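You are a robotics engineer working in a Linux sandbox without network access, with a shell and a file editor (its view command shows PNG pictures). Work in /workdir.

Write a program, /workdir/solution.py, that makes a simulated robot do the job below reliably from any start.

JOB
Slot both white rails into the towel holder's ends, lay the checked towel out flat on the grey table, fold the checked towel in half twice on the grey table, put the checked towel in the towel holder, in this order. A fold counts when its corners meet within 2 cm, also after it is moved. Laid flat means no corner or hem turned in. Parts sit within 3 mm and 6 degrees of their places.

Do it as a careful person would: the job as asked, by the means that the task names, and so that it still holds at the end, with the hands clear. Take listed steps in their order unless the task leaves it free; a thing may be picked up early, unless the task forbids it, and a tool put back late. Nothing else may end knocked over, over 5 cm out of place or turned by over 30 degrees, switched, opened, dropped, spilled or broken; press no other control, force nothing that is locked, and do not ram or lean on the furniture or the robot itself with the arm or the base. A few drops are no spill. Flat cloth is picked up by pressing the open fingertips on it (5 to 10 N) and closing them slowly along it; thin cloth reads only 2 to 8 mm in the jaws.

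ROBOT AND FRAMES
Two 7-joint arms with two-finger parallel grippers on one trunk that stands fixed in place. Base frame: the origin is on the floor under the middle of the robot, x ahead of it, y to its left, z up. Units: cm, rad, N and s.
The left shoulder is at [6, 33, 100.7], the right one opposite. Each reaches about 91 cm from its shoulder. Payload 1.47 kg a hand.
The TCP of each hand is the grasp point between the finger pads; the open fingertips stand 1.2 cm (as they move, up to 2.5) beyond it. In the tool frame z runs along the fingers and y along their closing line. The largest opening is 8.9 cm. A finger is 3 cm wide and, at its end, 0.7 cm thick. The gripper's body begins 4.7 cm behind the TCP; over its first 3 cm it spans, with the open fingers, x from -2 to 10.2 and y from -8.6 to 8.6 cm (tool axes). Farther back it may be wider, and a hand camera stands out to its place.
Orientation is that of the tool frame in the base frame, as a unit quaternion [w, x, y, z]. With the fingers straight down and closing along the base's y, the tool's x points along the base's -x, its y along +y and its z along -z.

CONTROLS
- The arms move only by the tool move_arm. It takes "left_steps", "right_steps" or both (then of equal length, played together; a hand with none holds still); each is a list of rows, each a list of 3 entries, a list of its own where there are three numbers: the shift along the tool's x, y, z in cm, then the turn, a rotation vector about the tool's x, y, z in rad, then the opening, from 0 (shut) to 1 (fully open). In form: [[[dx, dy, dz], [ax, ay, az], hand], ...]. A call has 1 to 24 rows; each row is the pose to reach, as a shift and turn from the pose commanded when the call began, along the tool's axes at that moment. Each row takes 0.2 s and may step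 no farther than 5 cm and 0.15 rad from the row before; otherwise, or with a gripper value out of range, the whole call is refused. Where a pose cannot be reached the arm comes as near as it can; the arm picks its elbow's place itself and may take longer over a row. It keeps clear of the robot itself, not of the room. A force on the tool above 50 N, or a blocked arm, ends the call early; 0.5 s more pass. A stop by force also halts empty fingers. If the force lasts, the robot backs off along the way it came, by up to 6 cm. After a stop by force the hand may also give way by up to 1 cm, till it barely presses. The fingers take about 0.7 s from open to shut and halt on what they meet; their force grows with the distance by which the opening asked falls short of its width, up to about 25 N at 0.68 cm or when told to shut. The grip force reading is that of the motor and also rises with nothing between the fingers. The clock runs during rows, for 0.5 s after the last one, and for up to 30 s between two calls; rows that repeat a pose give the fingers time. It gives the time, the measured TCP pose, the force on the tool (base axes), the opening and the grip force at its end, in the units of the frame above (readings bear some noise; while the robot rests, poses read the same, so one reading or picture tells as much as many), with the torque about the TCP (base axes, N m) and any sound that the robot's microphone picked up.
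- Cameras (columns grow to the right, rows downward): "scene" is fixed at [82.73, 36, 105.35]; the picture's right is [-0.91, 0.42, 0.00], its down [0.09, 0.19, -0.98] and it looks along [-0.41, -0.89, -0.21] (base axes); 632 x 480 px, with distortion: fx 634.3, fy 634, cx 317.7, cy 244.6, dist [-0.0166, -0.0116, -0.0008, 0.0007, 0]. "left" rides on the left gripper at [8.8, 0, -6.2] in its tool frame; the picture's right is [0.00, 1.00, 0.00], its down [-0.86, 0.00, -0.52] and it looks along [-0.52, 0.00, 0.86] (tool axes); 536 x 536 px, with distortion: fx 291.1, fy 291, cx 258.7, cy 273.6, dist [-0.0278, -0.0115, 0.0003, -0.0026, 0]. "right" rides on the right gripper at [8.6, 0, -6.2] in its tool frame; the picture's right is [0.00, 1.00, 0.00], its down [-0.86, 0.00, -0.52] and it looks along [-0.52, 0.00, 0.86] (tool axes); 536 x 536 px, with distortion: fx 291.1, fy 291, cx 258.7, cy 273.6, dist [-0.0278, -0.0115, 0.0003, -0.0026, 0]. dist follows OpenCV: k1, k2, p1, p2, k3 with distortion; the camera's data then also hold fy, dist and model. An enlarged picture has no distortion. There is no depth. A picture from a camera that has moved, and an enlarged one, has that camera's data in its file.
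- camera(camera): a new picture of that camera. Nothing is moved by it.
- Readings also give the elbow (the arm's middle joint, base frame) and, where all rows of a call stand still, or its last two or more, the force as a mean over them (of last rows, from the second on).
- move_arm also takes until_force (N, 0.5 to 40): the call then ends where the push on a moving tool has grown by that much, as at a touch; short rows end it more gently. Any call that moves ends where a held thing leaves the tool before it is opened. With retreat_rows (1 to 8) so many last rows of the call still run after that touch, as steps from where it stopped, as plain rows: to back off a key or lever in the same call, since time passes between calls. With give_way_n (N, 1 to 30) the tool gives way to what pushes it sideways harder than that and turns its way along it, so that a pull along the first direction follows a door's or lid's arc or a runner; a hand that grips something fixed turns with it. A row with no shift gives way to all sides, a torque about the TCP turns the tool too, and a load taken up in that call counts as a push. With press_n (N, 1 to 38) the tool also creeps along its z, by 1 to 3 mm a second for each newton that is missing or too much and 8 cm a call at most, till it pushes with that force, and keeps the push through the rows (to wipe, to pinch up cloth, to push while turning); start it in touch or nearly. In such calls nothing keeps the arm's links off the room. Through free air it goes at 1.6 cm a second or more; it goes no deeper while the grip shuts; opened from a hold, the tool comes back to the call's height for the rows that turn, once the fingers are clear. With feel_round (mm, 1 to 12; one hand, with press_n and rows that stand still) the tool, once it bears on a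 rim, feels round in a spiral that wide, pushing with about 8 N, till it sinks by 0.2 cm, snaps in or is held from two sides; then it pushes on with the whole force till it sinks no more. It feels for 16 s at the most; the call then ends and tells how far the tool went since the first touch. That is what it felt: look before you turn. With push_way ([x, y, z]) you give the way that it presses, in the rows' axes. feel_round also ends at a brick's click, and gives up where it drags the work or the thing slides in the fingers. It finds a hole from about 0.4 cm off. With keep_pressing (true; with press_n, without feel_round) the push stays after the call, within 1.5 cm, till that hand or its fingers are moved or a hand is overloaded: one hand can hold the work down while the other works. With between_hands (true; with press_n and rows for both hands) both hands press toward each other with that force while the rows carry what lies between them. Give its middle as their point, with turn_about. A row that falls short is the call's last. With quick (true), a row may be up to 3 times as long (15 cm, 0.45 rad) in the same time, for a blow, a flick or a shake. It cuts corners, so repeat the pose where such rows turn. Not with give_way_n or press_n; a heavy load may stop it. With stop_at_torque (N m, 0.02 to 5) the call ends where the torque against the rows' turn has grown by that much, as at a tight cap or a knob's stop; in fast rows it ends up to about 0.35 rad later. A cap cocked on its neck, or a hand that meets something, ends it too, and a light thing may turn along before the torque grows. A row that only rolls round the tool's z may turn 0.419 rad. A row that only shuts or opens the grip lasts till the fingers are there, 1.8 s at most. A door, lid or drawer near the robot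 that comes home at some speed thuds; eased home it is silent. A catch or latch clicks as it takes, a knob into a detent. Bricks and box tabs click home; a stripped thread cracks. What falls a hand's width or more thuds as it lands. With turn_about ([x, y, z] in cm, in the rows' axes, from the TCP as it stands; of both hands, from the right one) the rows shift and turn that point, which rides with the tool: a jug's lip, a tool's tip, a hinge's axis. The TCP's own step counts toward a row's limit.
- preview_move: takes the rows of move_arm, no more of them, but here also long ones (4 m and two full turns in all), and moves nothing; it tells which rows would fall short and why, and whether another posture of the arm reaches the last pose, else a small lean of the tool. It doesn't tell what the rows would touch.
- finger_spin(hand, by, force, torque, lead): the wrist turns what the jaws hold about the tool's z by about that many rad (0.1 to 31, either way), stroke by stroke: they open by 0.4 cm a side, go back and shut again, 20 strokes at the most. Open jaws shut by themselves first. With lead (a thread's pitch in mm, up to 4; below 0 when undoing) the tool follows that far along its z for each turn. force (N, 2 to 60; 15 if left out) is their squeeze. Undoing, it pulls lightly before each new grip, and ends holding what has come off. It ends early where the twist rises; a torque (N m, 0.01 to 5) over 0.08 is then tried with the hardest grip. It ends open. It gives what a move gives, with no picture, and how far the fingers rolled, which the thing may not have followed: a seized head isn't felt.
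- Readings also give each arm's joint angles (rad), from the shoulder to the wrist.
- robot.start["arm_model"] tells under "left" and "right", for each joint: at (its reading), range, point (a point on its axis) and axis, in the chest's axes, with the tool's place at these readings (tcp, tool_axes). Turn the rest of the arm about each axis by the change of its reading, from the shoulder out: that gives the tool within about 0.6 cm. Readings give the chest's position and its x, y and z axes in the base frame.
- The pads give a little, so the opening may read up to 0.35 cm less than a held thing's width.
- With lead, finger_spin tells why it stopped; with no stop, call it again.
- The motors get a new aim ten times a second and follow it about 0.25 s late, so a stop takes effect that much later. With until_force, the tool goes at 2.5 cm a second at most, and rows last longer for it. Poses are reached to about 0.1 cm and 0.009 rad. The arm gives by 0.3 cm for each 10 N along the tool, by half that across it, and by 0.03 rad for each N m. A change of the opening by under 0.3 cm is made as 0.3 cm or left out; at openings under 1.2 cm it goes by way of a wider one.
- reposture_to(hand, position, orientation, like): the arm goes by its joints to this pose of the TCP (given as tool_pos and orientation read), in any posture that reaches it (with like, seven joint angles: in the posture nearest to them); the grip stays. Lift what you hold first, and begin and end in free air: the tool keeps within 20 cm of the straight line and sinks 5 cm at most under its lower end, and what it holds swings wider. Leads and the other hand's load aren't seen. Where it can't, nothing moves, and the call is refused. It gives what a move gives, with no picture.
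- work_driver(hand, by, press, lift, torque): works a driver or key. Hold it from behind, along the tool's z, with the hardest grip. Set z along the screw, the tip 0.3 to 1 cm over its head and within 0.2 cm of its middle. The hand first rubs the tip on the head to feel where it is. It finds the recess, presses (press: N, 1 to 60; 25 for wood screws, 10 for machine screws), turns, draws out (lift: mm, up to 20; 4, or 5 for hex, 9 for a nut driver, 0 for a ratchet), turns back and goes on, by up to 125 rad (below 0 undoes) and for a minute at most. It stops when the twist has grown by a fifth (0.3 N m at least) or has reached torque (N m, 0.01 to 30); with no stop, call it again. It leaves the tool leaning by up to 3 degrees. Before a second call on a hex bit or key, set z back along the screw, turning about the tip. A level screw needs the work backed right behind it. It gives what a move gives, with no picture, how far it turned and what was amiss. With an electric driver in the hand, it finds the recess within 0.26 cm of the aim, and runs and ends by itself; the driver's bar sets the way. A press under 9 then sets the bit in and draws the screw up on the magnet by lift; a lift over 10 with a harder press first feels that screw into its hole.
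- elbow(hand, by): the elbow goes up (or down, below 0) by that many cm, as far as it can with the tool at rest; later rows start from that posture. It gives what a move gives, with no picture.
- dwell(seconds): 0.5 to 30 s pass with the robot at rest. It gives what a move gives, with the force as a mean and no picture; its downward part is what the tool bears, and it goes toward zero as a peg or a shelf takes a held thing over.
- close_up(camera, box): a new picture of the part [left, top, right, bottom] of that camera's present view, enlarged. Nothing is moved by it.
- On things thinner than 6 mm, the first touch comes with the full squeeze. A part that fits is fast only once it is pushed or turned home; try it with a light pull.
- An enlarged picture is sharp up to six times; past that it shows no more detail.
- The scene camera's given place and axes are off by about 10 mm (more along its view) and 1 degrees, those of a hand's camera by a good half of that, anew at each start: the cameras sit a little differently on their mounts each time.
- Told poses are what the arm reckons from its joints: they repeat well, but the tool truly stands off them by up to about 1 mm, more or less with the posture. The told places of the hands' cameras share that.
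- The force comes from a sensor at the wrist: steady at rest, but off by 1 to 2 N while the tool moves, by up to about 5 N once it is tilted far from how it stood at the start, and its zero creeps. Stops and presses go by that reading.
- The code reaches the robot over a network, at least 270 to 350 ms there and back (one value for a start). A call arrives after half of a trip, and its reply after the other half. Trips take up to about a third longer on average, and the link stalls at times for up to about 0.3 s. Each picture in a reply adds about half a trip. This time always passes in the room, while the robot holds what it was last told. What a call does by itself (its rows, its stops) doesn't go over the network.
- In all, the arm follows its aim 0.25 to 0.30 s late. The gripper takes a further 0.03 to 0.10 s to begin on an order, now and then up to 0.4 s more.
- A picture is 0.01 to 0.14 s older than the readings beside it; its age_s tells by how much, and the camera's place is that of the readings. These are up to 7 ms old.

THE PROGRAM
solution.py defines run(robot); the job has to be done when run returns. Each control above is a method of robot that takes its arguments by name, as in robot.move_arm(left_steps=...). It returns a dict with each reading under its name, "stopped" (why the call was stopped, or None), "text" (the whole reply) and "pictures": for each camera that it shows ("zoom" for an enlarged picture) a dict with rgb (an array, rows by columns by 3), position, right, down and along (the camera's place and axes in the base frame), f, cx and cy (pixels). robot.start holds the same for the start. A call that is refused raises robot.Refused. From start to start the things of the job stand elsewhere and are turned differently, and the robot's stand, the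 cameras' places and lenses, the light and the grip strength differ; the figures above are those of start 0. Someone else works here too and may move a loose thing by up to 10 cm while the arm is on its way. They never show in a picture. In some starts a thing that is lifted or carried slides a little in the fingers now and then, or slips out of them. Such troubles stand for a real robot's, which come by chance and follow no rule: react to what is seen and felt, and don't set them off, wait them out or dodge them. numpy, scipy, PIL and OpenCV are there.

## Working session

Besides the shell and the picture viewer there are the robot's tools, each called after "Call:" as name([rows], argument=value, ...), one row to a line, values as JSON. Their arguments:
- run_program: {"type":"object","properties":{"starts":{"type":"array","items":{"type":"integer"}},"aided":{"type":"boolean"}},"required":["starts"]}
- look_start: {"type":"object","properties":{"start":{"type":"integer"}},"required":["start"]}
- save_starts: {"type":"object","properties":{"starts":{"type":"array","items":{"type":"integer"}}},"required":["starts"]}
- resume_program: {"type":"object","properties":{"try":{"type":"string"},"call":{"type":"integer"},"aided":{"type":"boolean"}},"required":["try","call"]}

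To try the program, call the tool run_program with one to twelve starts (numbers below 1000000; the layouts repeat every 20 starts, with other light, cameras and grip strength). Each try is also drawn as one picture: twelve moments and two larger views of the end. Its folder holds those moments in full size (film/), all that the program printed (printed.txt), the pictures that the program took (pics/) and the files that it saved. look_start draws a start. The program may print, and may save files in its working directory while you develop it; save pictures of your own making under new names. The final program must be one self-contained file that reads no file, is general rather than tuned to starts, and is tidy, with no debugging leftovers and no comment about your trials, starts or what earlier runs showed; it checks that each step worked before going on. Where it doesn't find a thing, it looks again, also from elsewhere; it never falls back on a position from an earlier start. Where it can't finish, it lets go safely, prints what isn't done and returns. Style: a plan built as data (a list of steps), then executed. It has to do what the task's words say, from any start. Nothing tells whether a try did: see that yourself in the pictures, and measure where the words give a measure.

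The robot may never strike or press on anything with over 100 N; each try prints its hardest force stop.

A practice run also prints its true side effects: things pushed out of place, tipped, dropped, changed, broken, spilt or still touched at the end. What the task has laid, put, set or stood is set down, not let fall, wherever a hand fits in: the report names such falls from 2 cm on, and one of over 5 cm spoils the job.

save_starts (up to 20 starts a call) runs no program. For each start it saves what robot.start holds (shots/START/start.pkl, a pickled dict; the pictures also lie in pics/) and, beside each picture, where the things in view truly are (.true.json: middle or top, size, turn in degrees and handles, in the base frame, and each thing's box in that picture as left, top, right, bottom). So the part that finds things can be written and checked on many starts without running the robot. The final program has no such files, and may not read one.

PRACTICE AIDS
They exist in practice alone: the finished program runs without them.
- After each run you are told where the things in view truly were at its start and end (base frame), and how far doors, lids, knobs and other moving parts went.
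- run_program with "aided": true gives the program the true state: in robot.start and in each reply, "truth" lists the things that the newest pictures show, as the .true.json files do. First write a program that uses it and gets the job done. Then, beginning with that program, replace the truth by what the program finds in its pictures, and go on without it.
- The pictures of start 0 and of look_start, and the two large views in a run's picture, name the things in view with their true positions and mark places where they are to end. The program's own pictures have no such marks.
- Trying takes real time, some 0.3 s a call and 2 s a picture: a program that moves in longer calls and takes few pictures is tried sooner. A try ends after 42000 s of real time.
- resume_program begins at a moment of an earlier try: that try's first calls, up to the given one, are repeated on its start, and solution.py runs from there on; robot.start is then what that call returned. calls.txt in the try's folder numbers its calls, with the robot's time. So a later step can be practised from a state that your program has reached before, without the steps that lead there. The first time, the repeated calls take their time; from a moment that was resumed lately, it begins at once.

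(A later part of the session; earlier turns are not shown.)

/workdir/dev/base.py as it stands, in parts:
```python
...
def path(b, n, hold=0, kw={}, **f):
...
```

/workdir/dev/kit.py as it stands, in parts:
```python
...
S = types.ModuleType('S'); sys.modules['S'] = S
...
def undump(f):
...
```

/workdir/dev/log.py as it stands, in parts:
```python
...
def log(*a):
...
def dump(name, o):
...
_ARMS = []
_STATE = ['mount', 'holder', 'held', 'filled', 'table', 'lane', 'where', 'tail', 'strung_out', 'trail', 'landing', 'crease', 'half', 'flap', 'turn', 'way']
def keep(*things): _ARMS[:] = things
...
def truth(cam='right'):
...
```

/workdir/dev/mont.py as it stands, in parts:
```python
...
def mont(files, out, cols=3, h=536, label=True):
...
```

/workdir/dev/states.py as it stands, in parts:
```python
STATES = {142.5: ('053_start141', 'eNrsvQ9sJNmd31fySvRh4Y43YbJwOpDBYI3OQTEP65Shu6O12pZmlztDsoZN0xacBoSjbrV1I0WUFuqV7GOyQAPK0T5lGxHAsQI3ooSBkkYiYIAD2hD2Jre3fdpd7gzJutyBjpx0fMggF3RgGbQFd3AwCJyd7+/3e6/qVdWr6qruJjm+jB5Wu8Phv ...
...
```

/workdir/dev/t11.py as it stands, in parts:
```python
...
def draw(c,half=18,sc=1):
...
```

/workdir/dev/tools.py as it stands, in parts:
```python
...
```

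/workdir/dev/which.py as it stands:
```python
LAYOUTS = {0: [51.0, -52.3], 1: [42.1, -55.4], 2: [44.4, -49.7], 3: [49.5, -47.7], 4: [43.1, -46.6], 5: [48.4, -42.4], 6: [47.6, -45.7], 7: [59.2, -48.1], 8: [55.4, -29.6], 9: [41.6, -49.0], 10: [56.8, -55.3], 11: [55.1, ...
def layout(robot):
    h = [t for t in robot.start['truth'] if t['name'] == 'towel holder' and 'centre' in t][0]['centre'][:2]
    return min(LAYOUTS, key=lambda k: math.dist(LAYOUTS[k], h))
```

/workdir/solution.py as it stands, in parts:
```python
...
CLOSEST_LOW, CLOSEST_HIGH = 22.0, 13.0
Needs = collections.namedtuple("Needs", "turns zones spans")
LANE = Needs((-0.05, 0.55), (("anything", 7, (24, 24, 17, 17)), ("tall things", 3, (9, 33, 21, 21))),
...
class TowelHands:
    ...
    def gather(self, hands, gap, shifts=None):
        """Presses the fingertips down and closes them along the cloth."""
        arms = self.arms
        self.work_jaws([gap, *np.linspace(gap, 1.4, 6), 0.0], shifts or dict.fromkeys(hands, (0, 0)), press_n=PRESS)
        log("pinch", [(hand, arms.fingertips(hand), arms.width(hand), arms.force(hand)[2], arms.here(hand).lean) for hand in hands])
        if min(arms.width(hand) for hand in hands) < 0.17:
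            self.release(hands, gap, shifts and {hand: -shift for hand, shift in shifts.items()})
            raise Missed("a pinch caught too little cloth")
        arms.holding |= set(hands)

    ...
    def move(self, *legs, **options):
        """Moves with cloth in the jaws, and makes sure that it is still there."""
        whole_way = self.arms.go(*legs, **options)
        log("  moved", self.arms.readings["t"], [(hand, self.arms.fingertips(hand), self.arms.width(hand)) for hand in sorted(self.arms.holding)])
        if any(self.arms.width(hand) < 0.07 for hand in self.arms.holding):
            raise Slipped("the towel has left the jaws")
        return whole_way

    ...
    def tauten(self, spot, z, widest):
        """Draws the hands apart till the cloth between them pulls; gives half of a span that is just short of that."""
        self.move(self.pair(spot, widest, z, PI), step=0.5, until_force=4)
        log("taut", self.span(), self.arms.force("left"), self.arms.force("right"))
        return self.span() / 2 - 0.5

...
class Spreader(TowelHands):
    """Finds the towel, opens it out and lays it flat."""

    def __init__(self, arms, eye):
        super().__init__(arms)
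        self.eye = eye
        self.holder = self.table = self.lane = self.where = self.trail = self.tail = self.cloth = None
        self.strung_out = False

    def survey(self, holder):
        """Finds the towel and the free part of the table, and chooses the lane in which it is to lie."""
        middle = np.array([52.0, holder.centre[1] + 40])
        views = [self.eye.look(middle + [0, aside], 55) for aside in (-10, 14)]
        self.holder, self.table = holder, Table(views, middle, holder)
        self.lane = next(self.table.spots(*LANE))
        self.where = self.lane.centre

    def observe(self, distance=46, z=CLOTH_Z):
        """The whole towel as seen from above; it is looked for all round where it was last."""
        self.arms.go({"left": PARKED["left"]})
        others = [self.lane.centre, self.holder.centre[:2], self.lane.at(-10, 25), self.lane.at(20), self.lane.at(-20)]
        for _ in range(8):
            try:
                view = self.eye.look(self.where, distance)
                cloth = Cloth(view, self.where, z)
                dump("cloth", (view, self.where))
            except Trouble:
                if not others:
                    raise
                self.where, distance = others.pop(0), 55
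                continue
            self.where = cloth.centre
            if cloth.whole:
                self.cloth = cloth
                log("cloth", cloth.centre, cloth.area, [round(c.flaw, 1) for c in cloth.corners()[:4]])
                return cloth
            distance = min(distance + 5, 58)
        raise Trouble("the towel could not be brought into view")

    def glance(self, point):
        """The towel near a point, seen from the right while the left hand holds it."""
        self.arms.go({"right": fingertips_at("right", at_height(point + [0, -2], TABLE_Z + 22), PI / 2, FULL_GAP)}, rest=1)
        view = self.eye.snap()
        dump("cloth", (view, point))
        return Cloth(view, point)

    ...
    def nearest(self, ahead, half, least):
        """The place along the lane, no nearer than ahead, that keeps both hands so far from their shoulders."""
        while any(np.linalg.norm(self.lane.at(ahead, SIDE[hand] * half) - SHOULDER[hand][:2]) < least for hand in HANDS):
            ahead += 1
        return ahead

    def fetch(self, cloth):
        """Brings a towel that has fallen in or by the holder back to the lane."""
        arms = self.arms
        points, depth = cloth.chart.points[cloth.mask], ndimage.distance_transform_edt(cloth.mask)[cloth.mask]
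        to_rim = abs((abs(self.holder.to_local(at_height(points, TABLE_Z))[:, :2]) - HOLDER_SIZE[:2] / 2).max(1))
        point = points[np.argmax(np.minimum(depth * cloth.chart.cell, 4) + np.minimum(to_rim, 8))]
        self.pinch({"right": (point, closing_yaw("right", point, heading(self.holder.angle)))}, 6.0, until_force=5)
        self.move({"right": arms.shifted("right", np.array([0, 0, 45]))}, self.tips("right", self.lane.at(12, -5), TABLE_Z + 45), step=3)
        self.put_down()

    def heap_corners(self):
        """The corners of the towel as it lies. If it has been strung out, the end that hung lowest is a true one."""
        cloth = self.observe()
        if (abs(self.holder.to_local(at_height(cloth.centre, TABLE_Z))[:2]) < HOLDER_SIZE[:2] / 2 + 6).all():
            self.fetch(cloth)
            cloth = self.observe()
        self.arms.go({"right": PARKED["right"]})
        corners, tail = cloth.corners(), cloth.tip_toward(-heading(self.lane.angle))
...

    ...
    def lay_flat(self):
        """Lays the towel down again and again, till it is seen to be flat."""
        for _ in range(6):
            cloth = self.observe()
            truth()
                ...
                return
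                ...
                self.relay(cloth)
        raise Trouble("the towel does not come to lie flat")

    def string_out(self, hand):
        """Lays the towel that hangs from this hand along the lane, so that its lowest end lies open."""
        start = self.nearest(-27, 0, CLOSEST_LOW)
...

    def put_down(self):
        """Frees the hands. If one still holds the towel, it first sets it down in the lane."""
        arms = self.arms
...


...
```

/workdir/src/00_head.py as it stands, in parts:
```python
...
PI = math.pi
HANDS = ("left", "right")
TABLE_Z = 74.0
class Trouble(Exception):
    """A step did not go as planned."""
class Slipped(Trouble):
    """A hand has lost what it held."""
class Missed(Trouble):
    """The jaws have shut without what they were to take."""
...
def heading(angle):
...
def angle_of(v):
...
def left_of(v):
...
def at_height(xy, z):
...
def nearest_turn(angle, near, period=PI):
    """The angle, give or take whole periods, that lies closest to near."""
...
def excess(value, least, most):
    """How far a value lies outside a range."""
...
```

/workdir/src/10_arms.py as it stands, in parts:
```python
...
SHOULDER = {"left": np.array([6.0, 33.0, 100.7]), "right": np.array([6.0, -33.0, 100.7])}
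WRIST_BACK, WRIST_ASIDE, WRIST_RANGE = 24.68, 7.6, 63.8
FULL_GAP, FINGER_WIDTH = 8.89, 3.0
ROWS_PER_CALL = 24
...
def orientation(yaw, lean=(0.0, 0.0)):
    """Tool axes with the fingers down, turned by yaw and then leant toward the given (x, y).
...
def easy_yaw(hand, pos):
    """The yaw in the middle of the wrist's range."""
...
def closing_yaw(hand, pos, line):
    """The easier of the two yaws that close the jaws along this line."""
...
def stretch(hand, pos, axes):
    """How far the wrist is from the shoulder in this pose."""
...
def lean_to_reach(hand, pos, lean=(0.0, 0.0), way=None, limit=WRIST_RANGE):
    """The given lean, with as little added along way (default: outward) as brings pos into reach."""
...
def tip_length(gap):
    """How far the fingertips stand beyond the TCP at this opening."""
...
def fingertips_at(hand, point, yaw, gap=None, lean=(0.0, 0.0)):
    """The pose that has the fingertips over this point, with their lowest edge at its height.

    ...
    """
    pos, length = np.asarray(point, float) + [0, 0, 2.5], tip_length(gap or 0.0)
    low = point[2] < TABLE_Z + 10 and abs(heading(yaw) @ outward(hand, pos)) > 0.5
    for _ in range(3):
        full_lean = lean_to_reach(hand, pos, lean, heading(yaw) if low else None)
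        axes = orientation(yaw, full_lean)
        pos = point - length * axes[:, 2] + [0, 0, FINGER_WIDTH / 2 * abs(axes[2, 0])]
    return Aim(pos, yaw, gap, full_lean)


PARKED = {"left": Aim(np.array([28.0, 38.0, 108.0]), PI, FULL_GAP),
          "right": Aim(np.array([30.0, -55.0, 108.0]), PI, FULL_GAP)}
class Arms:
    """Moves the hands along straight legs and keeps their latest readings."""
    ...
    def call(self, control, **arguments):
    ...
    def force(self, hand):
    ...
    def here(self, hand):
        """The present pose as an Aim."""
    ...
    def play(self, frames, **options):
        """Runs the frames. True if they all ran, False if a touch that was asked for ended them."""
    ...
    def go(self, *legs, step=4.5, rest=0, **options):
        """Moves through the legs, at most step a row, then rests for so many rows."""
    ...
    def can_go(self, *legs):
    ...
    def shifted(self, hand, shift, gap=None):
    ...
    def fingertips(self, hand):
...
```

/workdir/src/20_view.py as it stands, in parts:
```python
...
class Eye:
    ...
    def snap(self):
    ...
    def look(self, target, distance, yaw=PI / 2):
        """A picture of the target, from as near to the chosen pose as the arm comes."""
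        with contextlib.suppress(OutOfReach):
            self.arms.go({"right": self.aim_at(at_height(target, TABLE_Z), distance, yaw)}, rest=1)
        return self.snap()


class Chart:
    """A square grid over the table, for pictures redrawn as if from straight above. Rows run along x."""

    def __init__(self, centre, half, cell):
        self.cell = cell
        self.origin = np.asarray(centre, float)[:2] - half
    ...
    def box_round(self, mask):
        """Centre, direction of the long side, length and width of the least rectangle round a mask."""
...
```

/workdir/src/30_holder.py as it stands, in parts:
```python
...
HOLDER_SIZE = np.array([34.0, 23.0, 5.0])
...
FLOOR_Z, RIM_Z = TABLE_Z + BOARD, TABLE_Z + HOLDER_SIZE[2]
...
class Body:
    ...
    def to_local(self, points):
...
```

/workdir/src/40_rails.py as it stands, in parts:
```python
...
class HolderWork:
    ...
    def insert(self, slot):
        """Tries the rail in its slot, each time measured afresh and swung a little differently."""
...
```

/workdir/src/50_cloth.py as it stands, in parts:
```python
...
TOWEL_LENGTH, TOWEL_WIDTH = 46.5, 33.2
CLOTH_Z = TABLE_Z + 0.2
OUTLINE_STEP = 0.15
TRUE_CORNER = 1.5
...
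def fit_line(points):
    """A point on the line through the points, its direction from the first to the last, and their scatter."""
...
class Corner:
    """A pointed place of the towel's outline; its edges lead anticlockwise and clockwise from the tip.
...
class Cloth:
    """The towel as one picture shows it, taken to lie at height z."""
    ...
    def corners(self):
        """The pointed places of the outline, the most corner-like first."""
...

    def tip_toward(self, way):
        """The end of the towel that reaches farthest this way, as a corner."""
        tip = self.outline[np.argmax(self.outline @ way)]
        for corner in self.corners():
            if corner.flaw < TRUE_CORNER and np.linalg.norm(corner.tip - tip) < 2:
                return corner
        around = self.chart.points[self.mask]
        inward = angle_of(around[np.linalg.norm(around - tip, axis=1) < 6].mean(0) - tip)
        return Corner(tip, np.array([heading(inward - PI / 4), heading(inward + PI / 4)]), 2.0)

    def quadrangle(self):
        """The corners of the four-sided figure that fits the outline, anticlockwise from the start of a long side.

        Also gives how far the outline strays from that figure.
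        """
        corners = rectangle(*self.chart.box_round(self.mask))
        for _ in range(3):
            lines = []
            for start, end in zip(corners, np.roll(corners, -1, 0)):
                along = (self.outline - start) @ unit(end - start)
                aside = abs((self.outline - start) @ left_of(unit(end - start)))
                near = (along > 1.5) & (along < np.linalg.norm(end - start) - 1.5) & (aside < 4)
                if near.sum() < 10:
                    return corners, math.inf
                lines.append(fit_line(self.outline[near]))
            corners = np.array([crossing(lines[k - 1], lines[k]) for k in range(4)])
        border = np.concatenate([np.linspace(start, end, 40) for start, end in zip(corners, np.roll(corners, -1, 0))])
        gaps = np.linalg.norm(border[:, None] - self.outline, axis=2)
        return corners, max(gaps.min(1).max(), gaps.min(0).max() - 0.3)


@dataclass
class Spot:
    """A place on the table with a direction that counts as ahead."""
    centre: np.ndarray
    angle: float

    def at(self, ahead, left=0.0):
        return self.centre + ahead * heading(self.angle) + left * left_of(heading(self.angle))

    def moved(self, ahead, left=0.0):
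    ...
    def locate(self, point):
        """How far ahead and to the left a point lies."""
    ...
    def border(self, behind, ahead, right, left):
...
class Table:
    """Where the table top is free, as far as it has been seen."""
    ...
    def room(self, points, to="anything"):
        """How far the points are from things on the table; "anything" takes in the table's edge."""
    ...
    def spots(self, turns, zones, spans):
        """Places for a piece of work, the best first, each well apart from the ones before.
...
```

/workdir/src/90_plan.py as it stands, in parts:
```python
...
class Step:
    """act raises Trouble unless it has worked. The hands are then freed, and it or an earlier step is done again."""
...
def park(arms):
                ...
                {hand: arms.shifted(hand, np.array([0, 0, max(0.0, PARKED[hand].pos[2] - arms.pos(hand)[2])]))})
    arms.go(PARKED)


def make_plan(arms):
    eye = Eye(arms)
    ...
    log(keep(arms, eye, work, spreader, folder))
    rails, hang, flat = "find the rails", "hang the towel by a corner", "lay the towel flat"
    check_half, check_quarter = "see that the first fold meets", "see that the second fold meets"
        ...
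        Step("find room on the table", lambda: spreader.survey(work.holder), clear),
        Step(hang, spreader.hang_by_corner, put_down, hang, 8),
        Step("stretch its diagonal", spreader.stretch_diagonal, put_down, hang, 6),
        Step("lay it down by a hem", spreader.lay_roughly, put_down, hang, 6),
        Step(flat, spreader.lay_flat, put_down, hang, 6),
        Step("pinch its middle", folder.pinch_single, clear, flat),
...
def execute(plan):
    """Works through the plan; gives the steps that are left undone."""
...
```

```bash
cd /workdir; for d in runs/053_start*; do echo -n "$d "; grep -m1 '^spot' $d/log.txt | sed 's/array//g'; done; cat dev/t22.py; cat dev/kit.py; cat dev/t12.py; cat dev/mkstate.py
```

```text
runs/053_start141 spot [ 49.   -17.41] 0.0 1.61 [6.0, 2.69] [75. 65.]
runs/053_start142 spot [ 53.   -11.72] -8.0 18.61 [3.0, 2.5] [79. 67.]
runs/053_start143 spot [ 51.   -10.57] 4.0 28.42 [1.58, 2.0] [73. 69.]
runs/053_start144 spot [52.  -3.9] 8.0 0.01 [7.5, 3.0] [70. 72.]
runs/053_start146 spot [59.   -8.94] -12.0 35.52 [3.04, 2.06] [85. 72.]
runs/053_start147 spot [ 58.   -10.93] 0.0 41.84 [0.5, 3.0] [81. 75.]
runs/053_start148 spot [61.   4.5] -12.0 56.32 [0.5, 1.8] [82. 77.]
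runs/053_start152 spot [56.    1.72] 0.0 10.65 [3.5, 3.0] [75. 76.]
runs/053_start153 spot [ 44.   -25.51] -4.0 57.98 [-0.5, 1.5] [77. 59.]
runs/053_start155 spot [ 54.   -10.51] 0.0 1.51 [6.5, 3.0] [77. 71.]
runs/053_start157 spot [57.  -7.2] 0.0 6.05 [5.5, 2.5] [78. 74.]
runs/053_start158 spot [54.   -7.82] -4.0 3.5 [5.5, 3.0] [77. 70.]
from kit import *
import math
PI=math.pi
def tables():
    seen={}
    for d in sorted(glob.glob('/workdir/runs/0[345][0-9]_start*')):
        fs=sorted(glob.glob(d+'/state_*.pkl'))
        if not fs: continue
        st=undump(fs[-1])
        t=st[2].get('table')
        if t is None or not hasattr(t,'_to_tall'): continue
        if isinstance(t.chart,dict):
            c=object.__new__(S.Chart); c.__dict__.update(t.chart); t.chart=c
        H=st[1]['holder']
        if isinstance(H,dict):
            h=object.__new__(S.Body); h.__dict__.update(H); H=h
        box=t.chart.fill(S.rectangle(H.centre,H.angle,34,23))
        t._to={'anything':t._to_anything,'tall things':t._to_tall,'low things':np.minimum(t._to_tall,t._distances(box))}
        seen[int(d.split('start')[1])%20]=t
    return dict(sorted(seen.items()))
def undump(f):
    def un(o):
        if isinstance(o, list): return [un(b) for b in o]
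        if isinstance(o, dict):
            o={k:un(v) for k,v in o.items()}
            if '_class' in o:
                x = object.__new__(getattr(S, o.pop('_class'))); x.__dict__.update(o); return x
        return o
    return un(pickle.load(open(f, 'rb')))
if __name__=='__main__':
  ims=[]
  for k,t in tables().items():
    im=np.stack([np.clip(t._to['anything']*60,0,255),np.clip(t._to['low things']*60,0,255),np.clip(t._to['tall things']*60,0,255)],-1).astype(np.uint8)
    im=cv2.resize(im,None,fx=2,fy=2).copy()
    P=lambda p:np.int32(t.chart.pixel(p)*2)
    print('layout',k)
    for (name,job),(L,W),col in zip(S.__dict__['_JOBS'].items() if '_JOBS' in S.__dict__ else dict(lane=S.LANE,f1=S.FIRST_FOLD.landing,f2=S.SECOND_FOLD.landing).items(),((46.5,33.2),(23.2,33.2),(16.6,23.2)),((0,160,0),(0,0,255),(255,0,0))):
        t0=time.time(); sp=next(t.spots(*job))
        cv2.polylines(im,[P(S.rectangle(sp.centre,sp.angle,L,W))],True,col,1); cv2.line(im,tuple(P(sp.centre).tolist()),tuple(P(sp.at(8)).tolist()),col)
    im=im[::-1,::-1].copy(); cv2.putText(im,str(k),(3,20),0,.7,(0,200,0),2); ims.append(im)
  mont(ims,'/workdir/tmp/m.png',6,300)
import os, sys, glob, json, pickle, importlib.util, types, time
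sys.path.insert(0, '/workdir/dev')
import numpy as np, cv2
from tools import load
from mont import mont
from lay import things
S = types.ModuleType('S'); sys.modules['S'] = S
exec(compile(''.join(open(f).read() for f in sorted(glob.glob('/workdir/src/*.py'))), 'src', 'exec'), S.__dict__)
def sdir(s): return f'/workdir/runs/023_start{s}' if s < 9 else f'/workdir/runs/024_start{s}'
def views(d, mount=None, cam='right'):
    mount = np.zeros(6) if mount is None else mount
    return [S.View(load(f), mount) for f in sorted(glob.glob(d + f'/pics/*_{cam}.png')) if '/000_' not in f]
np.set_printoptions(precision=2, suppress=True, linewidth=170)
def _r(a): return round(float(a), 2) if isinstance(a, float) else [_r(b) for b in a] if isinstance(a, (list, tuple)) else a
S.log = lambda *a: print(*map(_r, a)); S.dump = lambda *a: None
def undump(f):
    def un(o):
        if isinstance(o, list): return [un(b) for b in o]
        if isinstance(o, dict) and '_class' in o:
            x = object.__new__(getattr(S, o.pop('_class'))); x.__dict__.update(o); return x
        return o
    return un(pickle.load(open(f, 'rb')))
from t11 import *
import sys
ims=[]
for r in sys.argv[1:]:
    r,_,sel=r.partition(':')
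    fs=sorted(glob.glob(f'/workdir/runs/{r}/dump_*_cloth.pkl'))
    if sel: fs=[fs[int(k)] for k in sel.split(',')]
    for f in fs:
        v,near=undump(f)
        try: im=draw(S.Cloth(v,near),27)[::-1,::-1].copy()
        except Exception as e: print(f,e); continue
        cv2.putText(im,r[4:]+' '+os.path.basename(f)[5:7],(4,16),0,.55,(0,0,255),1); ims.append(im)
mont(ims,'/workdir/tmp/m.png',6,320)
"""mkstate.py RUN:t ... -> dev/states.py (states of earlier tries, keyed by time, for resume_program)"""
import sys, pickle, zlib, base64, numpy as np
def slim(o):
    if isinstance(o, dict):
        if o.get('_class') == 'Chart': return {k: v for k, v in o.items() if k != 'points'}
        return {k: slim(v) for k, v in o.items()}
    if isinstance(o, list): return [slim(v) for v in o]
    if isinstance(o, np.ndarray) and o.size > 1000: return o.round(1).astype(np.float16)
    return o
out = {}
for a in sys.argv[1:]:
    run, t = a.split(':')
    out[float(t)] = (run, base64.b64encode(zlib.compress(pickle.dumps(slim(pickle.load(open(f'/workdir/runs/{run}/state_{float(t):06.1f}.pkl', 'rb')))), 9)).decode())
open('/workdir/dev/states.py', 'w').write('STATES = ' + repr(out) + '''
def resume(robot):
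    import zlib, base64
    arms = Arms(robot); plan = make_plan(arms)
    run, blob = STATES[min(STATES, key=lambda t: abs(t - robot.start['t']))]
    restore(pickle.loads(zlib.decompress(base64.b64decode(blob))))
    table = _ARMS[3].table
    if table is not None:
        c = table.chart; c.points = c.origin + c.cell * np.moveaxis(np.indices((c.size, c.size)), 0, -1)
        table._to = {k: v.astype(float) for k, v in table._to.items()}
    return (int(run.split('start')[1]), plan, *_ARMS)
def own():
    return np.array([t for t in _ARMS[0].call('camera', camera='scene')['truth'] if t['name'] == 'checked towel'][0]['own_corners'])
''')
```

```bash
cd /workdir; grep -n -E "166\.6|164\.|168\." runs/053_start141/calls.txt | head; tail -c 600 solution.py; python3 -c "
exec(open('dev/states.py').read().split('\ndef ')[0]); print({k:v[0] for k,v in STATES.items()})"
```

```text
67:67 166.6 s move_arm
in start.items()} for x in xs], quick=True)
    log('swing', amp, rows, cycles, arms.readings['t'] - t)
    for _ in range(2): truth('scene')
    arms.call('dwell', seconds=2.0); truth('scene')
def run(robot):
    s, plan, arms, eye, work, spreader, folder = resume(robot)
    arms.holding = {'left'}; arms.gap['left'] = 0.0
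    truth('scene')
    p = np.array([48.0, -14.0])
    spreader.move(spreader.tips('left', p, TABLE_Z + 57), step=3, rest=5)
    truth('scene')
    way = left_of(outward('left', p))
    swing(arms, way, 12, 6, 3)
    swing(arms, way, 12, 5, 4)
    swing(arms, way, 14, 4, 5)
{142.5: '053_start141'}
```

Call:
resume_program(try="053_start141", call=67, aided=true)

```text
start 141: the program ran to its end; ended at 206 s after 18 calls; force stops 0; side effects: glass towel is still touched; picture: runs/055_start141/film.png
truly, at the start (base frame, cm): towel holder middle [42.1, -55.4, 76.5], turned 78.0 degrees; white rail middle [41.4, -58.9, 76.9], turned 168.0 degrees; white rail middle [42.8, -51.9, 76.9], turned 168.0 degrees; checked towel middle [46.0, -20.1, 76.3], its own corners [[36.2, -21.8, 74.1], [42.9, -29.6, 74.9], [59.2, -11.7, 74.1], [40.2, -23.6, 78.7]], 18% lying open; grey table top [58.5, -33.0, 74.0], turned 90.0 degrees; towel holder top [42.1, -55.4, 74.8], turned 78.0 degrees; laundry tub middle [48.2, 17.5, 78.2], turned -79.0 degrees
truly, at the end (base frame, cm): towel holder middle [42.0, -55.4, 76.5], turned 78.0 degrees; white rail middle [26.8, -52.2, 76.9], turned 78.0 degrees; white rail middle [57.3, -58.6, 76.9], turned 78.0 degrees; checked towel middle [50.0, -14.7, 106.3], its own corners [[48.8, -16.8, 79.3], [42.9, -13.1, 90.2], [47.0, -14.1, 129.3], [50.7, -9.9, 105.0]], 8% lying open; grey table top [58.5, -33.0, 74.0], turned 90.0 degrees; towel holder top [42.0, -55.4, 74.8], turned 78.0 degrees
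```

```bash
cd /workdir; cat runs/055_start141/log.txt | cut -c1-220; ls runs/055_start141/pics; python3 - <<'E'
import sys,glob,cv2
sys.path.insert(0,'dev')
from mont import mont
fs=sorted(glob.glob('runs/055_start141/pics/*scene.png'))
mont([cv2.imread(f)[:,150:480] for f in fs],'tmp/m.png',6,330)
E
```

```text
   TRUTH [[-1.6, 0.8, 6.6], [-0.7, -2.5, 14.1], [-1.5, -3.7, 53.7], [3.9, 5.5, 30.7]] [ 34.52 -29.27] 0.09 131.1 pairs [25.2 39.6  8.2 25.4 47.3 19. ]
  moved 170.6 [['left', array([ 47.94, -13.93, 131.56]), 0.24]]
   TRUTH [[1.3, 2.2, 8.4], [-0.7, -0.8, 16.0], [-1.6, -3.5, 55.2], [1.0, 2.1, 31.5]] [ 48.6  -10.55] 0.09 133.2 pairs [23.1 39.3  8.4 24.5 47.2 15.8]
swing 12 6 3 5.1
   TRUTH [[4.9, 7.5, 9.3], [3.5, 5.5, 20.4], [-10.1, -8.6, 55.3], [1.8, -4.3, 32.7]] [57.12 -5.18] 0.15 133.2 pairs [26.4 40.  11.4 25.9 51.  15.8]
   TRUTH [[-5.0, 2.2, 6.3], [-1.7, 2.7, 16.4], [2.8, 1.8, 55.2], [3.9, -6.7, 31.6]] [ 44.2 -16. ] 0.11 133.2 pairs [28.3 39.1 10.6 25.1 49.5 18.7]
   TRUTH [[-1.2, 0.7, 5.1], [-1.1, 0.2, 15.9], [-2.0, -0.1, 55.2], [4.2, -0.8, 30.7]] [ 48.85 -13.8 ] 0.09 133.2 pairs [26.2 39.3 10.8 25.3 50.1 15.8]
swing 12 5 4 5.5
   TRUTH [[7.6, -1.3, 6.5], [-2.5, 3.4, 16.5], [-6.6, -5.1, 55.3], [1.5, 2.9, 32.5]] [53.5  -8.85] 0.13 133.3 pairs [27.  39.9 15.  25.5 51.  16.5]
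   TRUTH [[-2.4, -1.3, 5.8], [-6.6, -1.7, 17.4], [2.3, -0.3, 55.2], [6.6, 3.2, 30.7]] [ 44.67 -13.93] 0.09 133.2 pairs [26.9 38.9 12.3 25.1 49.6 19.4]
   TRUTH [[1.3, -2.5, 5.2], [-3.5, 0.5, 16.0], [-1.3, -1.5, 55.2], [3.4, 3.3, 31.1]] [ 48.28 -12.65] 0.1 133.2 pairs [26.6 39.3 12.2 25.  50.1 16.8]
swing 14 4 5 12.6
   TRUTH [[2.2, 1.2, 5.5], [-4.7, -1.3, 16.2], [-0.9, -2.5, 55.3], [3.5, 2.7, 31.2]] [ 47.93 -11.57] 0.08 133.2 pairs [25.8 39.3 13.  25.  50.  17.6]
   TRUTH [[0.2, -7.6, 6.0], [-4.3, 0.5, 16.4], [1.0, 1.4, 55.3], [3.2, 5.6, 31.0]] [ 46.03 -15.53] 0.09 133.2 pairs [28.4 39.3 13.9 24.8 50.1 17.2]
   TRUTH [[1.3, -3.2, 5.3], [-4.5, 0.4, 16.2], [-0.2, -0.9, 55.3], [3.3, 3.7, 31.1]] [ 47.17 -13.2 ] 0.08 133.2 pairs [26.8 39.4 12.9 24.9 50.1 17.1]
090_scene.json
090_scene.png
092_scene.json
092_scene.png
094_scene.json
094_scene.png
095_scene.json
095_scene.png
097_scene.json
097_scene.png
099_scene.json
099_scene.png
100_scene.json
100_scene.png
102_scene.json
102_scene.png
105_scene.json
105_scene.png
106_scene.json
106_scene.png
108_scene.json
108_scene.png
```

View /workdir/tmp/m.png

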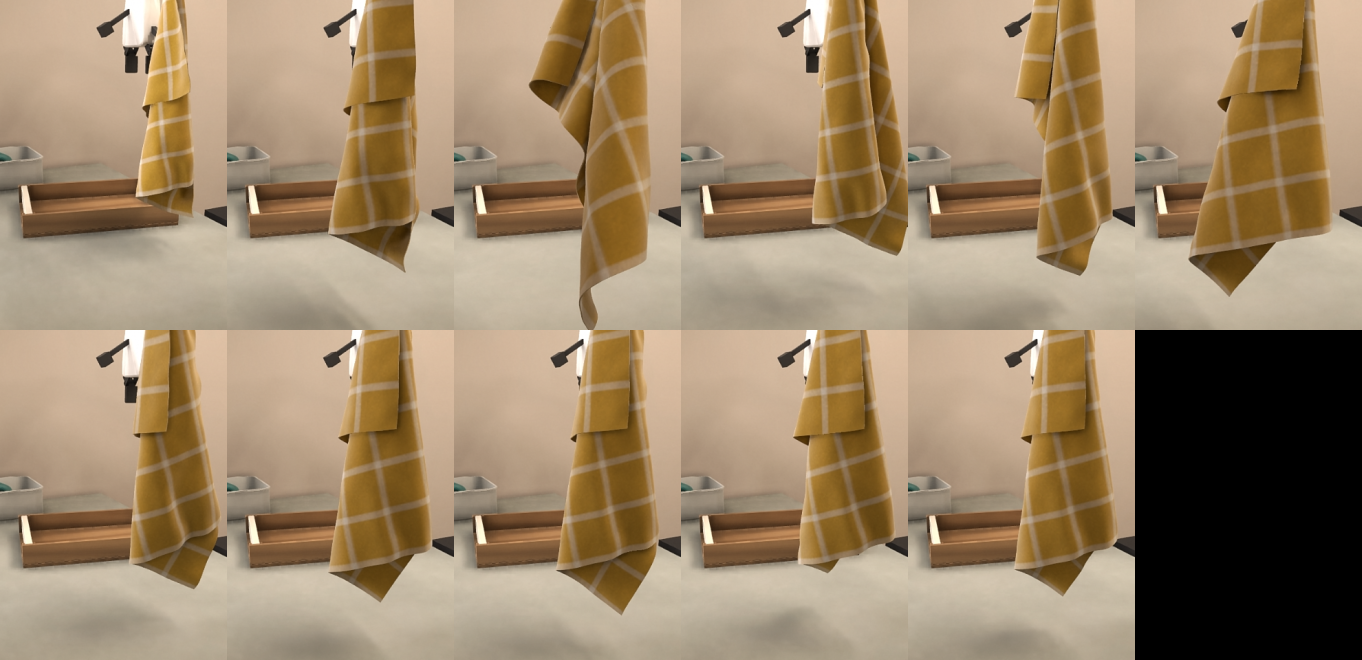

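```bash
cd /workdir
cp -r src dev/src_053; grep -n -B1 -A8 "def unpinch\|def reverse\|def spread" dev/h*.py | head -40; grep -n "fingertips_at\|tip_length" src/30_holder.py src/40_rails.py; sed -n 1,30p src/30_holder.py; cat dev/t11.py; grep -n "def confirm" -A16 src/40_rails.py src/30_holder.py
```

```text
# ---------------------------------------------------------------- seeing the holder and the rails

HOLDER_SIZE = np.array([34.0, 23.0, 5.0])
BOARD = 0.8
FLOOR_Z, RIM_Z = TABLE_Z + BOARD, TABLE_Z + HOLDER_SIZE[2]
SLOT_OFFSET, SLOT_WIDTH, RIB = 15.6, 1.8, 0.4
RAIL_SIZE, RAIL_ROUNDING = np.array([21.2, 1.4, 4.2]), 0.13
MOUNT_SPREAD = np.array([0.01, 0.01, 0.01, 0.5, 0.5, 0.8])
BOX_EDGES = [(a, a | bit) for a in range(8) for bit in (1, 2, 4) if not a & bit]
BOX_CORNERS = np.array([[(k >> axis & 1) - 0.5 for axis in range(3)] for k in range(8)])


FIXED = (0.0,) * 6
ON_TABLE = (1.0, 1.0, 0.0, 0.0, 0.0, 0.1)
CLOSE_BY = (0.5, 0.5, 0.2, 0.003, 0.003, 0.02)
IN_JAWS = (1.0, 0.2, 0.5, 0.0, 0.05, 0.0)
FALLEN = (1.0, 1.0, 1.0, 0.03, 0.1, 0.1)


@dataclass
class Body:
    """A rigid thing made of boxes, each a middle and a size in the thing's own axes.

    The thing reaches by rounding beyond its boxes. play tells how freely it may be shifted along and
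    turned about its axes to fit a picture.
    """
    boxes: list
    white: bool
    centre: np.ndarray
    axes: np.ndarray
from kit import *
def draw(c,half=18,sc=1):
    ch=c.chart; t=c.tones; g=np.exp(t[...,2])*170; im=np.stack([g/np.exp(t[...,1]),g,g*np.exp(t[...,0])],-1).clip(0,255).astype(np.uint8).copy()
    P=lambda p:tuple(np.int32(ch.pixel(p)).tolist())
    cv2.polylines(im,[np.int32(ch.pixel(c.outline))],True,(255,0,0),1)
    for k in c.corners():
        col=(0,0,255) if k.flaw<1.2 else (255,0,255) if k.flaw<2.2 else (60,60,60)
        for e in k.edges: cv2.line(im,P(k.tip),P(k.tip+3*e),col,1)
        cv2.putText(im,'%.1f'%k.flaw,P(k.tip-2*k.inward),0,.45,col,1)
    x,y=P(c.centre); h=int(half/ch.cell); im=cv2.copyMakeBorder(im,h,h,h,h,0)
    return im[y:y+2*h,x:x+2*h].copy()
if __name__=='__main__':
  ims=[];tb=[]
  for s in list(range(12))+list(range(13,20)):
    v=views(sdir(s))[-1]; T=things(s); t=time.time(); c=S.Cloth(v,(50,-10)); ks=c.corners()
    true=np.array(T['checked towel']['own_corners'][2][:2])
    H=T['towel holder']; tab=S.Table([v],c.centre,S.holder_at(H['centre'],np.radians(H['yaw']+90)))
    print(s,[round(k.flaw,1) for k in ks[:3]],ks[0].tip-true,'edge',tab.edge-(T['grey table_top']['top'][0]-39),round(time.time()-t,1))
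    ims.append(draw(c))
    im=np.stack([np.clip(tab._to_anything*25,0,255),np.clip(tab._to_anything*25,0,255),np.clip(tab._to_tall*25,0,255)],-1).astype(np.uint8); tb.append(im)
  mont(ims[:5]+tb,'/workdir/tmp/m.png',8,230)
src/40_rails.py:280:    def confirm(self):
src/40_rails.py-281-        """Looks afresh where the holder is and that both rails are in."""
src/40_rails.py-282-        self.inspect()
src/40_rails.py-283-        self.require(2)
src/40_rails.py-284-
src/40_rails.py-285-
```

```bash
cd /workdir; cat > dev/t24.py <<'E'
from kit import *
import re
# corner gaps and flaws of the towels that were taken for flat
for d in sorted(glob.glob('/workdir/runs/05[03]_start*')):
    for f in sorted(glob.glob(d+'/dump_*_cloth.pkl')):
        v,near=undump(f)
        try: c=S.Cloth(v,near)
        except Exception: continue
        if not c.whole or c.area<1400: continue
        q,stray=c.quadrangle()
        gaps=np.linalg.norm(q[:,None]-c.outline,axis=2).min(1)
        cs=c.corners()
        fl=[min([k.flaw for k in cs if np.linalg.norm(k.tip-p)<3]+[9]) for p in q]
        sides=np.linalg.norm(q-np.roll(q,-1,0),axis=1)
        print(d[-12:],f[-12:-10],'stray %.2f'%stray,gaps,np.array(fl),sides)
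E
cd dev; time python3 t24.py
```

```text
050_start120 07 stray 2.35 [0.33 0.28 0.45 0.54] [9.   0.27 0.22 0.91] [46.98 32.94 47.47 28.67]
050_start120 14 stray 0.50 [0.47 0.5  0.38 0.43] [1.06 0.32 0.25 0.96] [47.36 33.64 47.35 31.79]
050_start121 05 stray 1.04 [0.53 1.04 0.75 0.86] [1.26 0.29 1.43 0.92] [47.38 33.6  44.62 31.87]
050_start121 08 stray 0.75 [0.36 0.59 0.75 0.57] [1.47 0.44 0.38 0.8 ] [44.63 33.8  46.1  31.76]
050_start121 09 stray 0.96 [0.96 0.72 0.54 0.43] [1.86 0.36 0.43 0.84] [46.79 33.85 46.78 31.82]
050_start123 05 stray 0.62 [0.39 0.53 0.4  0.41] [1.54 0.23 0.25 0.97] [46.79 33.84 46.96 31.4 ]
050_start125 07 stray 0.77 [0.56 0.41 0.41 0.77] [1.06 0.24 0.28 0.71] [47.05 33.75 47.32 31.7 ]
050_start130 05 stray 0.46 [0.36 0.45 0.46 0.23] [1.   0.2  0.28 0.75] [47.13 33.83 47.23 31.59]
050_start131 05 stray 0.50 [0.46 0.48 0.3  0.37] [2.12 0.26 0.26 1.18] [46.99 33.73 47.13 31.36]
050_start133 06 stray 0.55 [0.25 0.55 0.41 0.38] [0.9  0.23 0.23 0.63] [47.14 33.55 47.1  31.77]
050_start137 05 stray 0.69 [0.25 0.69 0.33 0.57] [1.28 0.32 0.19 1.13] [47.14 33.58 46.95 31.57]
050_start139 08 stray 1.72 [0.62 0.8  0.63 1.72] [1.48 0.35 0.23 2.19] [47.14 34.18 46.22 30.78]
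050_start139 11 stray 1.35 [0.37 0.7  0.61 1.13] [0.8  0.33 0.23 1.29] [47.26 34.18 46.55 31.15]
050_start139 13 stray 1.64 [0.15 0.8  1.08 1.47] [0.69 0.34 0.25 1.61] [47.25 34.81 46.16 28.8 ]
050_start139 17 stray 0.60 [0.44 0.37 0.34 0.34] [1.6  0.41 0.3  0.81] [47.01 33.66 47.01 31.73]
053_start141 11 stray 0.54 [0.5  0.42 0.54 0.1 ] [1.61 0.32 0.36 0.51] [47.53 33.8  46.71 31.59]
053_start142 16 stray 0.87 [0.22 0.87 0.3  0.41] [0.77 0.77 0.38 0.72] [46.87 33.74 46.99 31.81]
053_start144 09 stray 1.34 [1.34 0.58 0.57 0.07] [1.83 0.26 0.31 0.84] [46.58 33.83 47.14 31.72]
053_start144 10 stray 1.20 [1.2  0.51 0.59 0.22] [1.47 0.27 0.33 0.68] [46.24 33.87 47.2  31.55]
053_start144 12 stray 0.99 [0.99 0.59 0.56 0.25] [1.92 0.29 0.25 1.27] [46.81 33.92 47.24 31.56]
053_start146 09 stray 0.65 [0.38 0.65 0.34 0.47] [1.23 0.34 0.17 1.03] [47.12 33.62 46.85 31.18]
053_start147 16 stray 1.31 [0.54 0.49 1.19 0.17] [1.59 0.26 1.25 0.82] [46.91 33.33 47.72 31.59]
053_start147 19 stray 1.41 [0.27 0.69 0.46 1.21] [1.5  0.58 0.42 2.31] [47.12 33.57 47.08 30.54]
053_start148 12 stray 1.96 [1.11 1.96 1.12 0.71] [1.43 2.08 0.24 1.03] [44.3  30.94 48.04 32.83]
053_start148 18 stray 1.11 [0.73 0.26 0.63 0.52] [1.39 0.48 0.55 0.95] [45.14 32.18 47.34 32.24]
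053_start148 21 stray 0.98 [0.98 0.41 0.36 0.47] [2.32 0.54 0.43 1.  ] [46.53 33.47 46.83 31.97]
053_start152 07 stray 1.90 [1.9  0.81 0.39 0.08] [2.25 0.34 0.19 1.12] [46.96 33.99 47.23 31.11]
053_start152 09 stray 1.66 [0.62 1.66 0.34 0.24] [2.21 1.48 0.66 0.99] [46.95 33.67 46.92 31.84]
053_start158 08 stray 0.58 [0.56 0.51 0.32 0.58] [1.52 0.22 0.32 0.85] [47.16 33.57 47.18 31.71]
real	0m13.845s
user	0m12.911s
sys	0m1.403s
```

```bash
cd /workdir; python3 - <<'E'
import re
p='src/10_arms.py'; s=open(p).read()
s=s.replace("FULL_GAP, FINGER_WIDTH = 8.89, 3.0","FULL_GAP, FINGER_WIDTH, FINGER_THICKNESS = 8.89, 3.0, 0.7")
s=s.replace("""    pos, length = np.asarray(point, float) + [0, 0, 2.5], tip_length(gap or 0.0)
""","""    pos, length = np.asarray(point, float) + [0, 0, 2.5], tip_length(gap or 0.0)
    half_size = np.array([FINGER_WIDTH / 2, (gap or 0.0) / 2 + FINGER_THICKNESS])
""")
s=s.replace("[0, 0, FINGER_WIDTH / 2 * abs(axes[2, 0])]","[0, 0, half_size @ abs(axes[2, :2])]")
open(p,'w').write(s)

p='src/50_cloth.py'; s=open(p).read()
old=s[s.index("    def tip_toward(self, way):"):s.index("    def quadrangle(self):")]
new='''    def tip_toward(self, way):
        """The most corner-like place at the end of the towel that reaches farthest this way."""
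        tip = self.outline[np.argmax(self.outline @ way)]
        for corner in self.corners():
            if (tip - corner.tip) @ way < (6 if corner.flaw < TRUE_CORNER else 1.5):
                return corner
        around = self.chart.points[self.mask]
        inward = angle_of(around[np.linalg.norm(around - tip, axis=1) < 6].mean(0) - tip)
        return Corner(tip, np.array([heading(inward - PI / 4), heading(inward + PI / 4)]), 3.0)

    def side_line(self, start, way, length):
        """The line that fits the outline beside a stretch from start along way, and how far the outline covers that."""
        offsets = self.outline - start
        along = offsets @ way
        near = np.flatnonzero((along > 1) & (along < length) & (abs(offsets @ left_of(way)) < 0.7 + 0.12 * along))
        if len(near) < 10:
            return (start, way, math.inf), 0.0
        return fit_line(self.outline[near[np.argsort(along[near])]]), len(near) * OUTLINE_STEP

    def hem_toward(self, way):
        """The middle of a hem that lies open this way, facing outward, or None. One of its corners may be turned in."""
        for corner, side in itertools.product(self.corners(), (1, -1)):
            along = corner.edges[(1 + side) // 2 - 1]
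            if corner.flaw > TRUE_CORNER or side * left_of(along) @ way > -0.75:
                continue
            (point, along, scatter), covered = self.side_line(corner.tip, along, TOWEL_WIDTH - 6)
            outward = -side * left_of(along)
            start = point + along * ((corner.tip - point) @ along)
            band = self.outline[abs((self.outline - start) @ outward + 4) < 4] - start
            width = (band @ along).max()
            log("hem?", corner.tip, corner.flaw, scatter, covered, width)
            if scatter < 0.45 and covered > TOWEL_WIDTH - 12 and -2.6 < width - TOWEL_WIDTH < 1.5:
                return Spot(start + along * TOWEL_WIDTH / 2, angle_of(outward))
        return None

    def gap_to(self, point):
        return np.linalg.norm(self.outline - point, axis=1).min()

'''
s=s.replace(old,new)
s=s.replace("along = corner.edges[(1 + side) // 2 - 1]","along = corner.edges[0 if side > 0 else 1]")
open(p,'w').write(s)
E
cat > src/60_towel.py <<'E'
# ---------------------------------------------------------------- spreading the towel

SIDE = {"left": 1, "right": -1}
PRESS = 7.0
PINCH_GAP, PINCH_DEPTH, PINCH_INSET = 4.3, 4.1, 1.7
HOVER_Z = TABLE_Z + 9
CORNER_DROP, HEM_DROP = 52.0, 47.0
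CLOSEST_LOW, CLOSEST_HIGH, UPRIGHT_REACH = 22.0, 13.0, 70.5
EASY_TWIST = 1.7
CAMERAS_INWARD = {"left": PI / 2, "right": 3 * PI / 2}
Needs = collections.namedtuple("Needs", "turns zones spans")
LANE = Needs((-0.05, 0.55), (("anything", 7, (24, 24, 17, 17)), ("tall things", 3, (9, 33, 21, 21))),
             ((SHOULDER["left"], (22, 12), 46, 74), (SHOULDER["right"], (22, -12), 46, 74)))


class TowelHands:
    """The ways in which the hands take cloth up and let it go. turns holds each hand's yaw against the way ahead."""

    def __init__(self, arms):
        self.arms = arms
        self.turns = dict.fromkeys(HANDS, PI)

    def pair(self, spot, half, height, lean=0.0, gap=0.0):
        """Both hands side by side across a spot, their fingertips so high over the table and leant so far ahead."""
        return {hand: fingertips_at(hand, at_height(spot.at(0, SIDE[hand] * half), TABLE_Z + height),
                                    spot.angle + self.turns[hand], gap, lean * heading(spot.angle)) for hand in HANDS}

    def work_jaws(self, hands, gaps, **options):
        """Takes the jaws through these openings; opening jaws keep their tips at one height."""
        start = {hand: (self.arms.pos(hand), self.arms.axes(hand)) for hand in hands}
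        self.arms.play([{hand: (pos + axes[:, 2] * max(tip_length(gaps[0]) - tip_length(gap), 0), axes, gap)
                         for hand, (pos, axes) in start.items()} for gap in gaps], **options)

    def pinch(self, places, gap, least=0.17, **descent):
        """Presses the open fingertips on the cloth and closes them along it. places maps hands to a point and a yaw."""
        def over(z):
            return {hand: fingertips_at(hand, at_height(point, z), yaw, gap) for hand, (point, yaw) in places.items()}

        arms = self.arms
        arms.go(over(HOVER_Z), rest=1)
        arms.go(over(TABLE_Z + 0.4), step=1.2, **descent)
        self.work_jaws(places, [gap, *np.linspace(gap, 1.4, 6), 0.0], press_n=PRESS)
        log("pinch", [(hand, arms.fingertips(hand), arms.width(hand), arms.force(hand)[2], arms.here(hand).lean) for hand in places])
        if min(arms.width(hand) for hand in places) < least:
            self.work_jaws(places, [0.0, *np.linspace(1.4, gap, 6), gap], press_n=PRESS)
            self.raise_hands(places, HOVER_Z)
            raise Missed("a pinch caught too little cloth")
        arms.holding |= set(places)

    def move(self, *legs, **options):
        """Moves with cloth in the jaws, and makes sure that it is still there."""
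        whole_way = self.arms.go(*legs, **options)
        log("  moved", self.arms.readings["t"], [(hand, self.arms.fingertips(hand), self.arms.width(hand)) for hand in sorted(self.arms.holding)])
        if any(self.arms.width(hand) < 0.07 for hand in self.arms.holding):
            raise Slipped("the towel has left the jaws")
        return whole_way

    def release(self, hands):
        self.arms.holding -= set(hands)
        self.arms.go({hand: self.arms.shifted(hand, 0, PINCH_GAP) for hand in hands})
        self.raise_hands(hands)

    def withdraw(self, hands, gap=1.5, back=4.0):
        """Opens the jaws a little and draws the fingers back along their length."""
        arms = self.arms
        arms.holding -= set(hands)
        arms.go({hand: arms.shifted(hand, 0, gap) for hand in hands})
        with contextlib.suppress(OutOfReach):
            arms.go({hand: arms.shifted(hand, -back * arms.axes(hand)[:, 2]) for hand in hands}, step=1)

    def raise_hands(self, hands, z=HOVER_Z + 6):
        arms = self.arms
        arms.go({hand: arms.shifted(hand, np.array([0, 0, max(0.0, z - arms.fingertips(hand)[2])])) for hand in hands})

    def swing(self, way, reach, rows):
        """Swings the hanging towel to and fro at its own pace, so that corners caught in its folds fall out."""
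        start = {hand: (self.arms.pos(hand), self.arms.axes(hand)) for hand in self.arms.holding}
        self.arms.play([{hand: (pos + at_height(reach * math.sin(phase) * way, 0), axes, 0.0)
                         for hand, (pos, axes) in start.items()} for phase in np.arange(1, 3 * rows + 1) * 2 * PI / rows],
                       quick=True)
        self.arms.call("dwell", seconds=1.0)
        truth('scene')


class Spreader(TowelHands):
    """Finds the towel, opens it out and lays it flat."""

    def __init__(self, arms, eye):
        super().__init__(arms)
        self.eye = eye
        self.holder = self.table = self.lane = self.where = self.cloth = self.half = None
        self.strung_out = False

    def survey(self, holder):
        """Finds the towel and the free part of the table, and chooses the lane in which it is to lie."""
        middle = np.array([52.0, holder.centre[1] + 40])
        views = [self.eye.look(middle + [0, aside], 55) for aside in (-10, 14)]
        self.holder, self.table = holder, Table(views, middle, holder)
        self.lane = next(self.table.spots(*LANE))
        self.where = self.lane.centre

    def observe(self, distance=46, z=CLOTH_Z):
        """The whole towel as seen from above; it is looked for all round where it was last."""
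        self.arms.go({"left": PARKED["left"]})
        others = [self.lane.centre, self.holder.centre[:2], self.lane.at(-10, 25), self.lane.at(20), self.lane.at(-20)]
        for _ in range(8):
            try:
                view = self.eye.look(self.where, distance)
                cloth = Cloth(view, self.where, z)
                dump("cloth", (view, self.where))
            except Trouble:
                if not others:
                    raise
                self.where, distance = others.pop(0), 55
                continue
            self.where = cloth.centre
            if cloth.whole:
                self.cloth = cloth
                log("cloth", cloth.centre, cloth.area, [round(c.flaw, 1) for c in cloth.corners()[:4]])
                return cloth
            distance = min(distance + 5, 58)
        raise Trouble("the towel could not be brought into view")

    def glance(self, point, height):
        """The towel near a point, seen from the right while the left hand holds it."""
        self.arms.go({"right": fingertips_at("right", at_height(point + [0, -2], TABLE_Z + height), PI / 2, FULL_GAP)}, rest=1)
        view = self.eye.snap()
        dump("cloth", (view, point))
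        truth()
        return Cloth(view, point)

    def corner_grips(self, hand, corner, extra):
        """The ways to pinch a corner, each a cost, a point, a yaw and the turn that then points the cloth at the other hand.

        The jaws close along an edge, as the weave runs.
        """
        lane, lead = self.lane, corner.inward
        if hand == "right":
            lead = max([lead, *corner.edges], key=lambda way: way @ (self.arms.fingertips("left")[:2] - corner.tip))
        for (along, across), half_turns in itertools.product((corner.edges, corner.edges[::-1]), (0, 1)):
            point = corner.tip + PINCH_DEPTH * along + (PINCH_INSET + extra) * across
            yaw = nearest_turn(angle_of(along) - PI / 2 + half_turns * PI, easy_yaw(hand, point), 2 * PI)
            aim = fingertips_at(hand, at_height(point, TABLE_Z), yaw, PINCH_GAP)
            tight = 1 - self.table.room(Spot(point, yaw).border(10.5, 4, 7.5, 7.5), "tall things").min()
            far = stretch(hand, aim.pos, orientation(yaw, aim.lean)) - WRIST_RANGE
            easy = easy_yaw(hand, lane.at(-8, SIDE[hand] * 14))
            wanted = nearest_turn(yaw + lane.angle - SIDE[hand] * PI / 2 - angle_of(lead), easy if hand == "left" else yaw, 2 * PI)
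            held = np.clip(wanted, easy - EASY_TWIST, easy + EASY_TWIST)
            yield (0.15 * (yaw - easy_yaw(hand, point))**2 + 8 * np.linalg.norm(aim.lean) * abs(aim.lean @ along) +
                   1.5 * aim.lean @ aim.lean + max(tight, 0) + max(far, 0) + max(2 - self.table.room(point), 0) +
                   abs(wanted - held) + 0.3 * abs(along @ lead)), point, yaw, held - lane.angle

    def pinch_corner(self, hand, find_corners):
        """Pinches the handiest corner that is found, if any; after a miss it looks again and reaches farther in."""
        for extra in (0.0, 0.8, 1.6):
            ways = [(2 * corner.flaw + cost, *way) for corner in find_corners() for cost, *way in self.corner_grips(hand, corner, extra)]
            if not ways:
                return False
            cost, point, yaw, self.turns[hand] = min(ways, key=lambda way: way[0])
            log("grip", hand, cost, point, yaw, self.turns[hand])
            with contextlib.suppress(Missed):
                self.pinch({hand: (point, yaw)}, PINCH_GAP)
                return True
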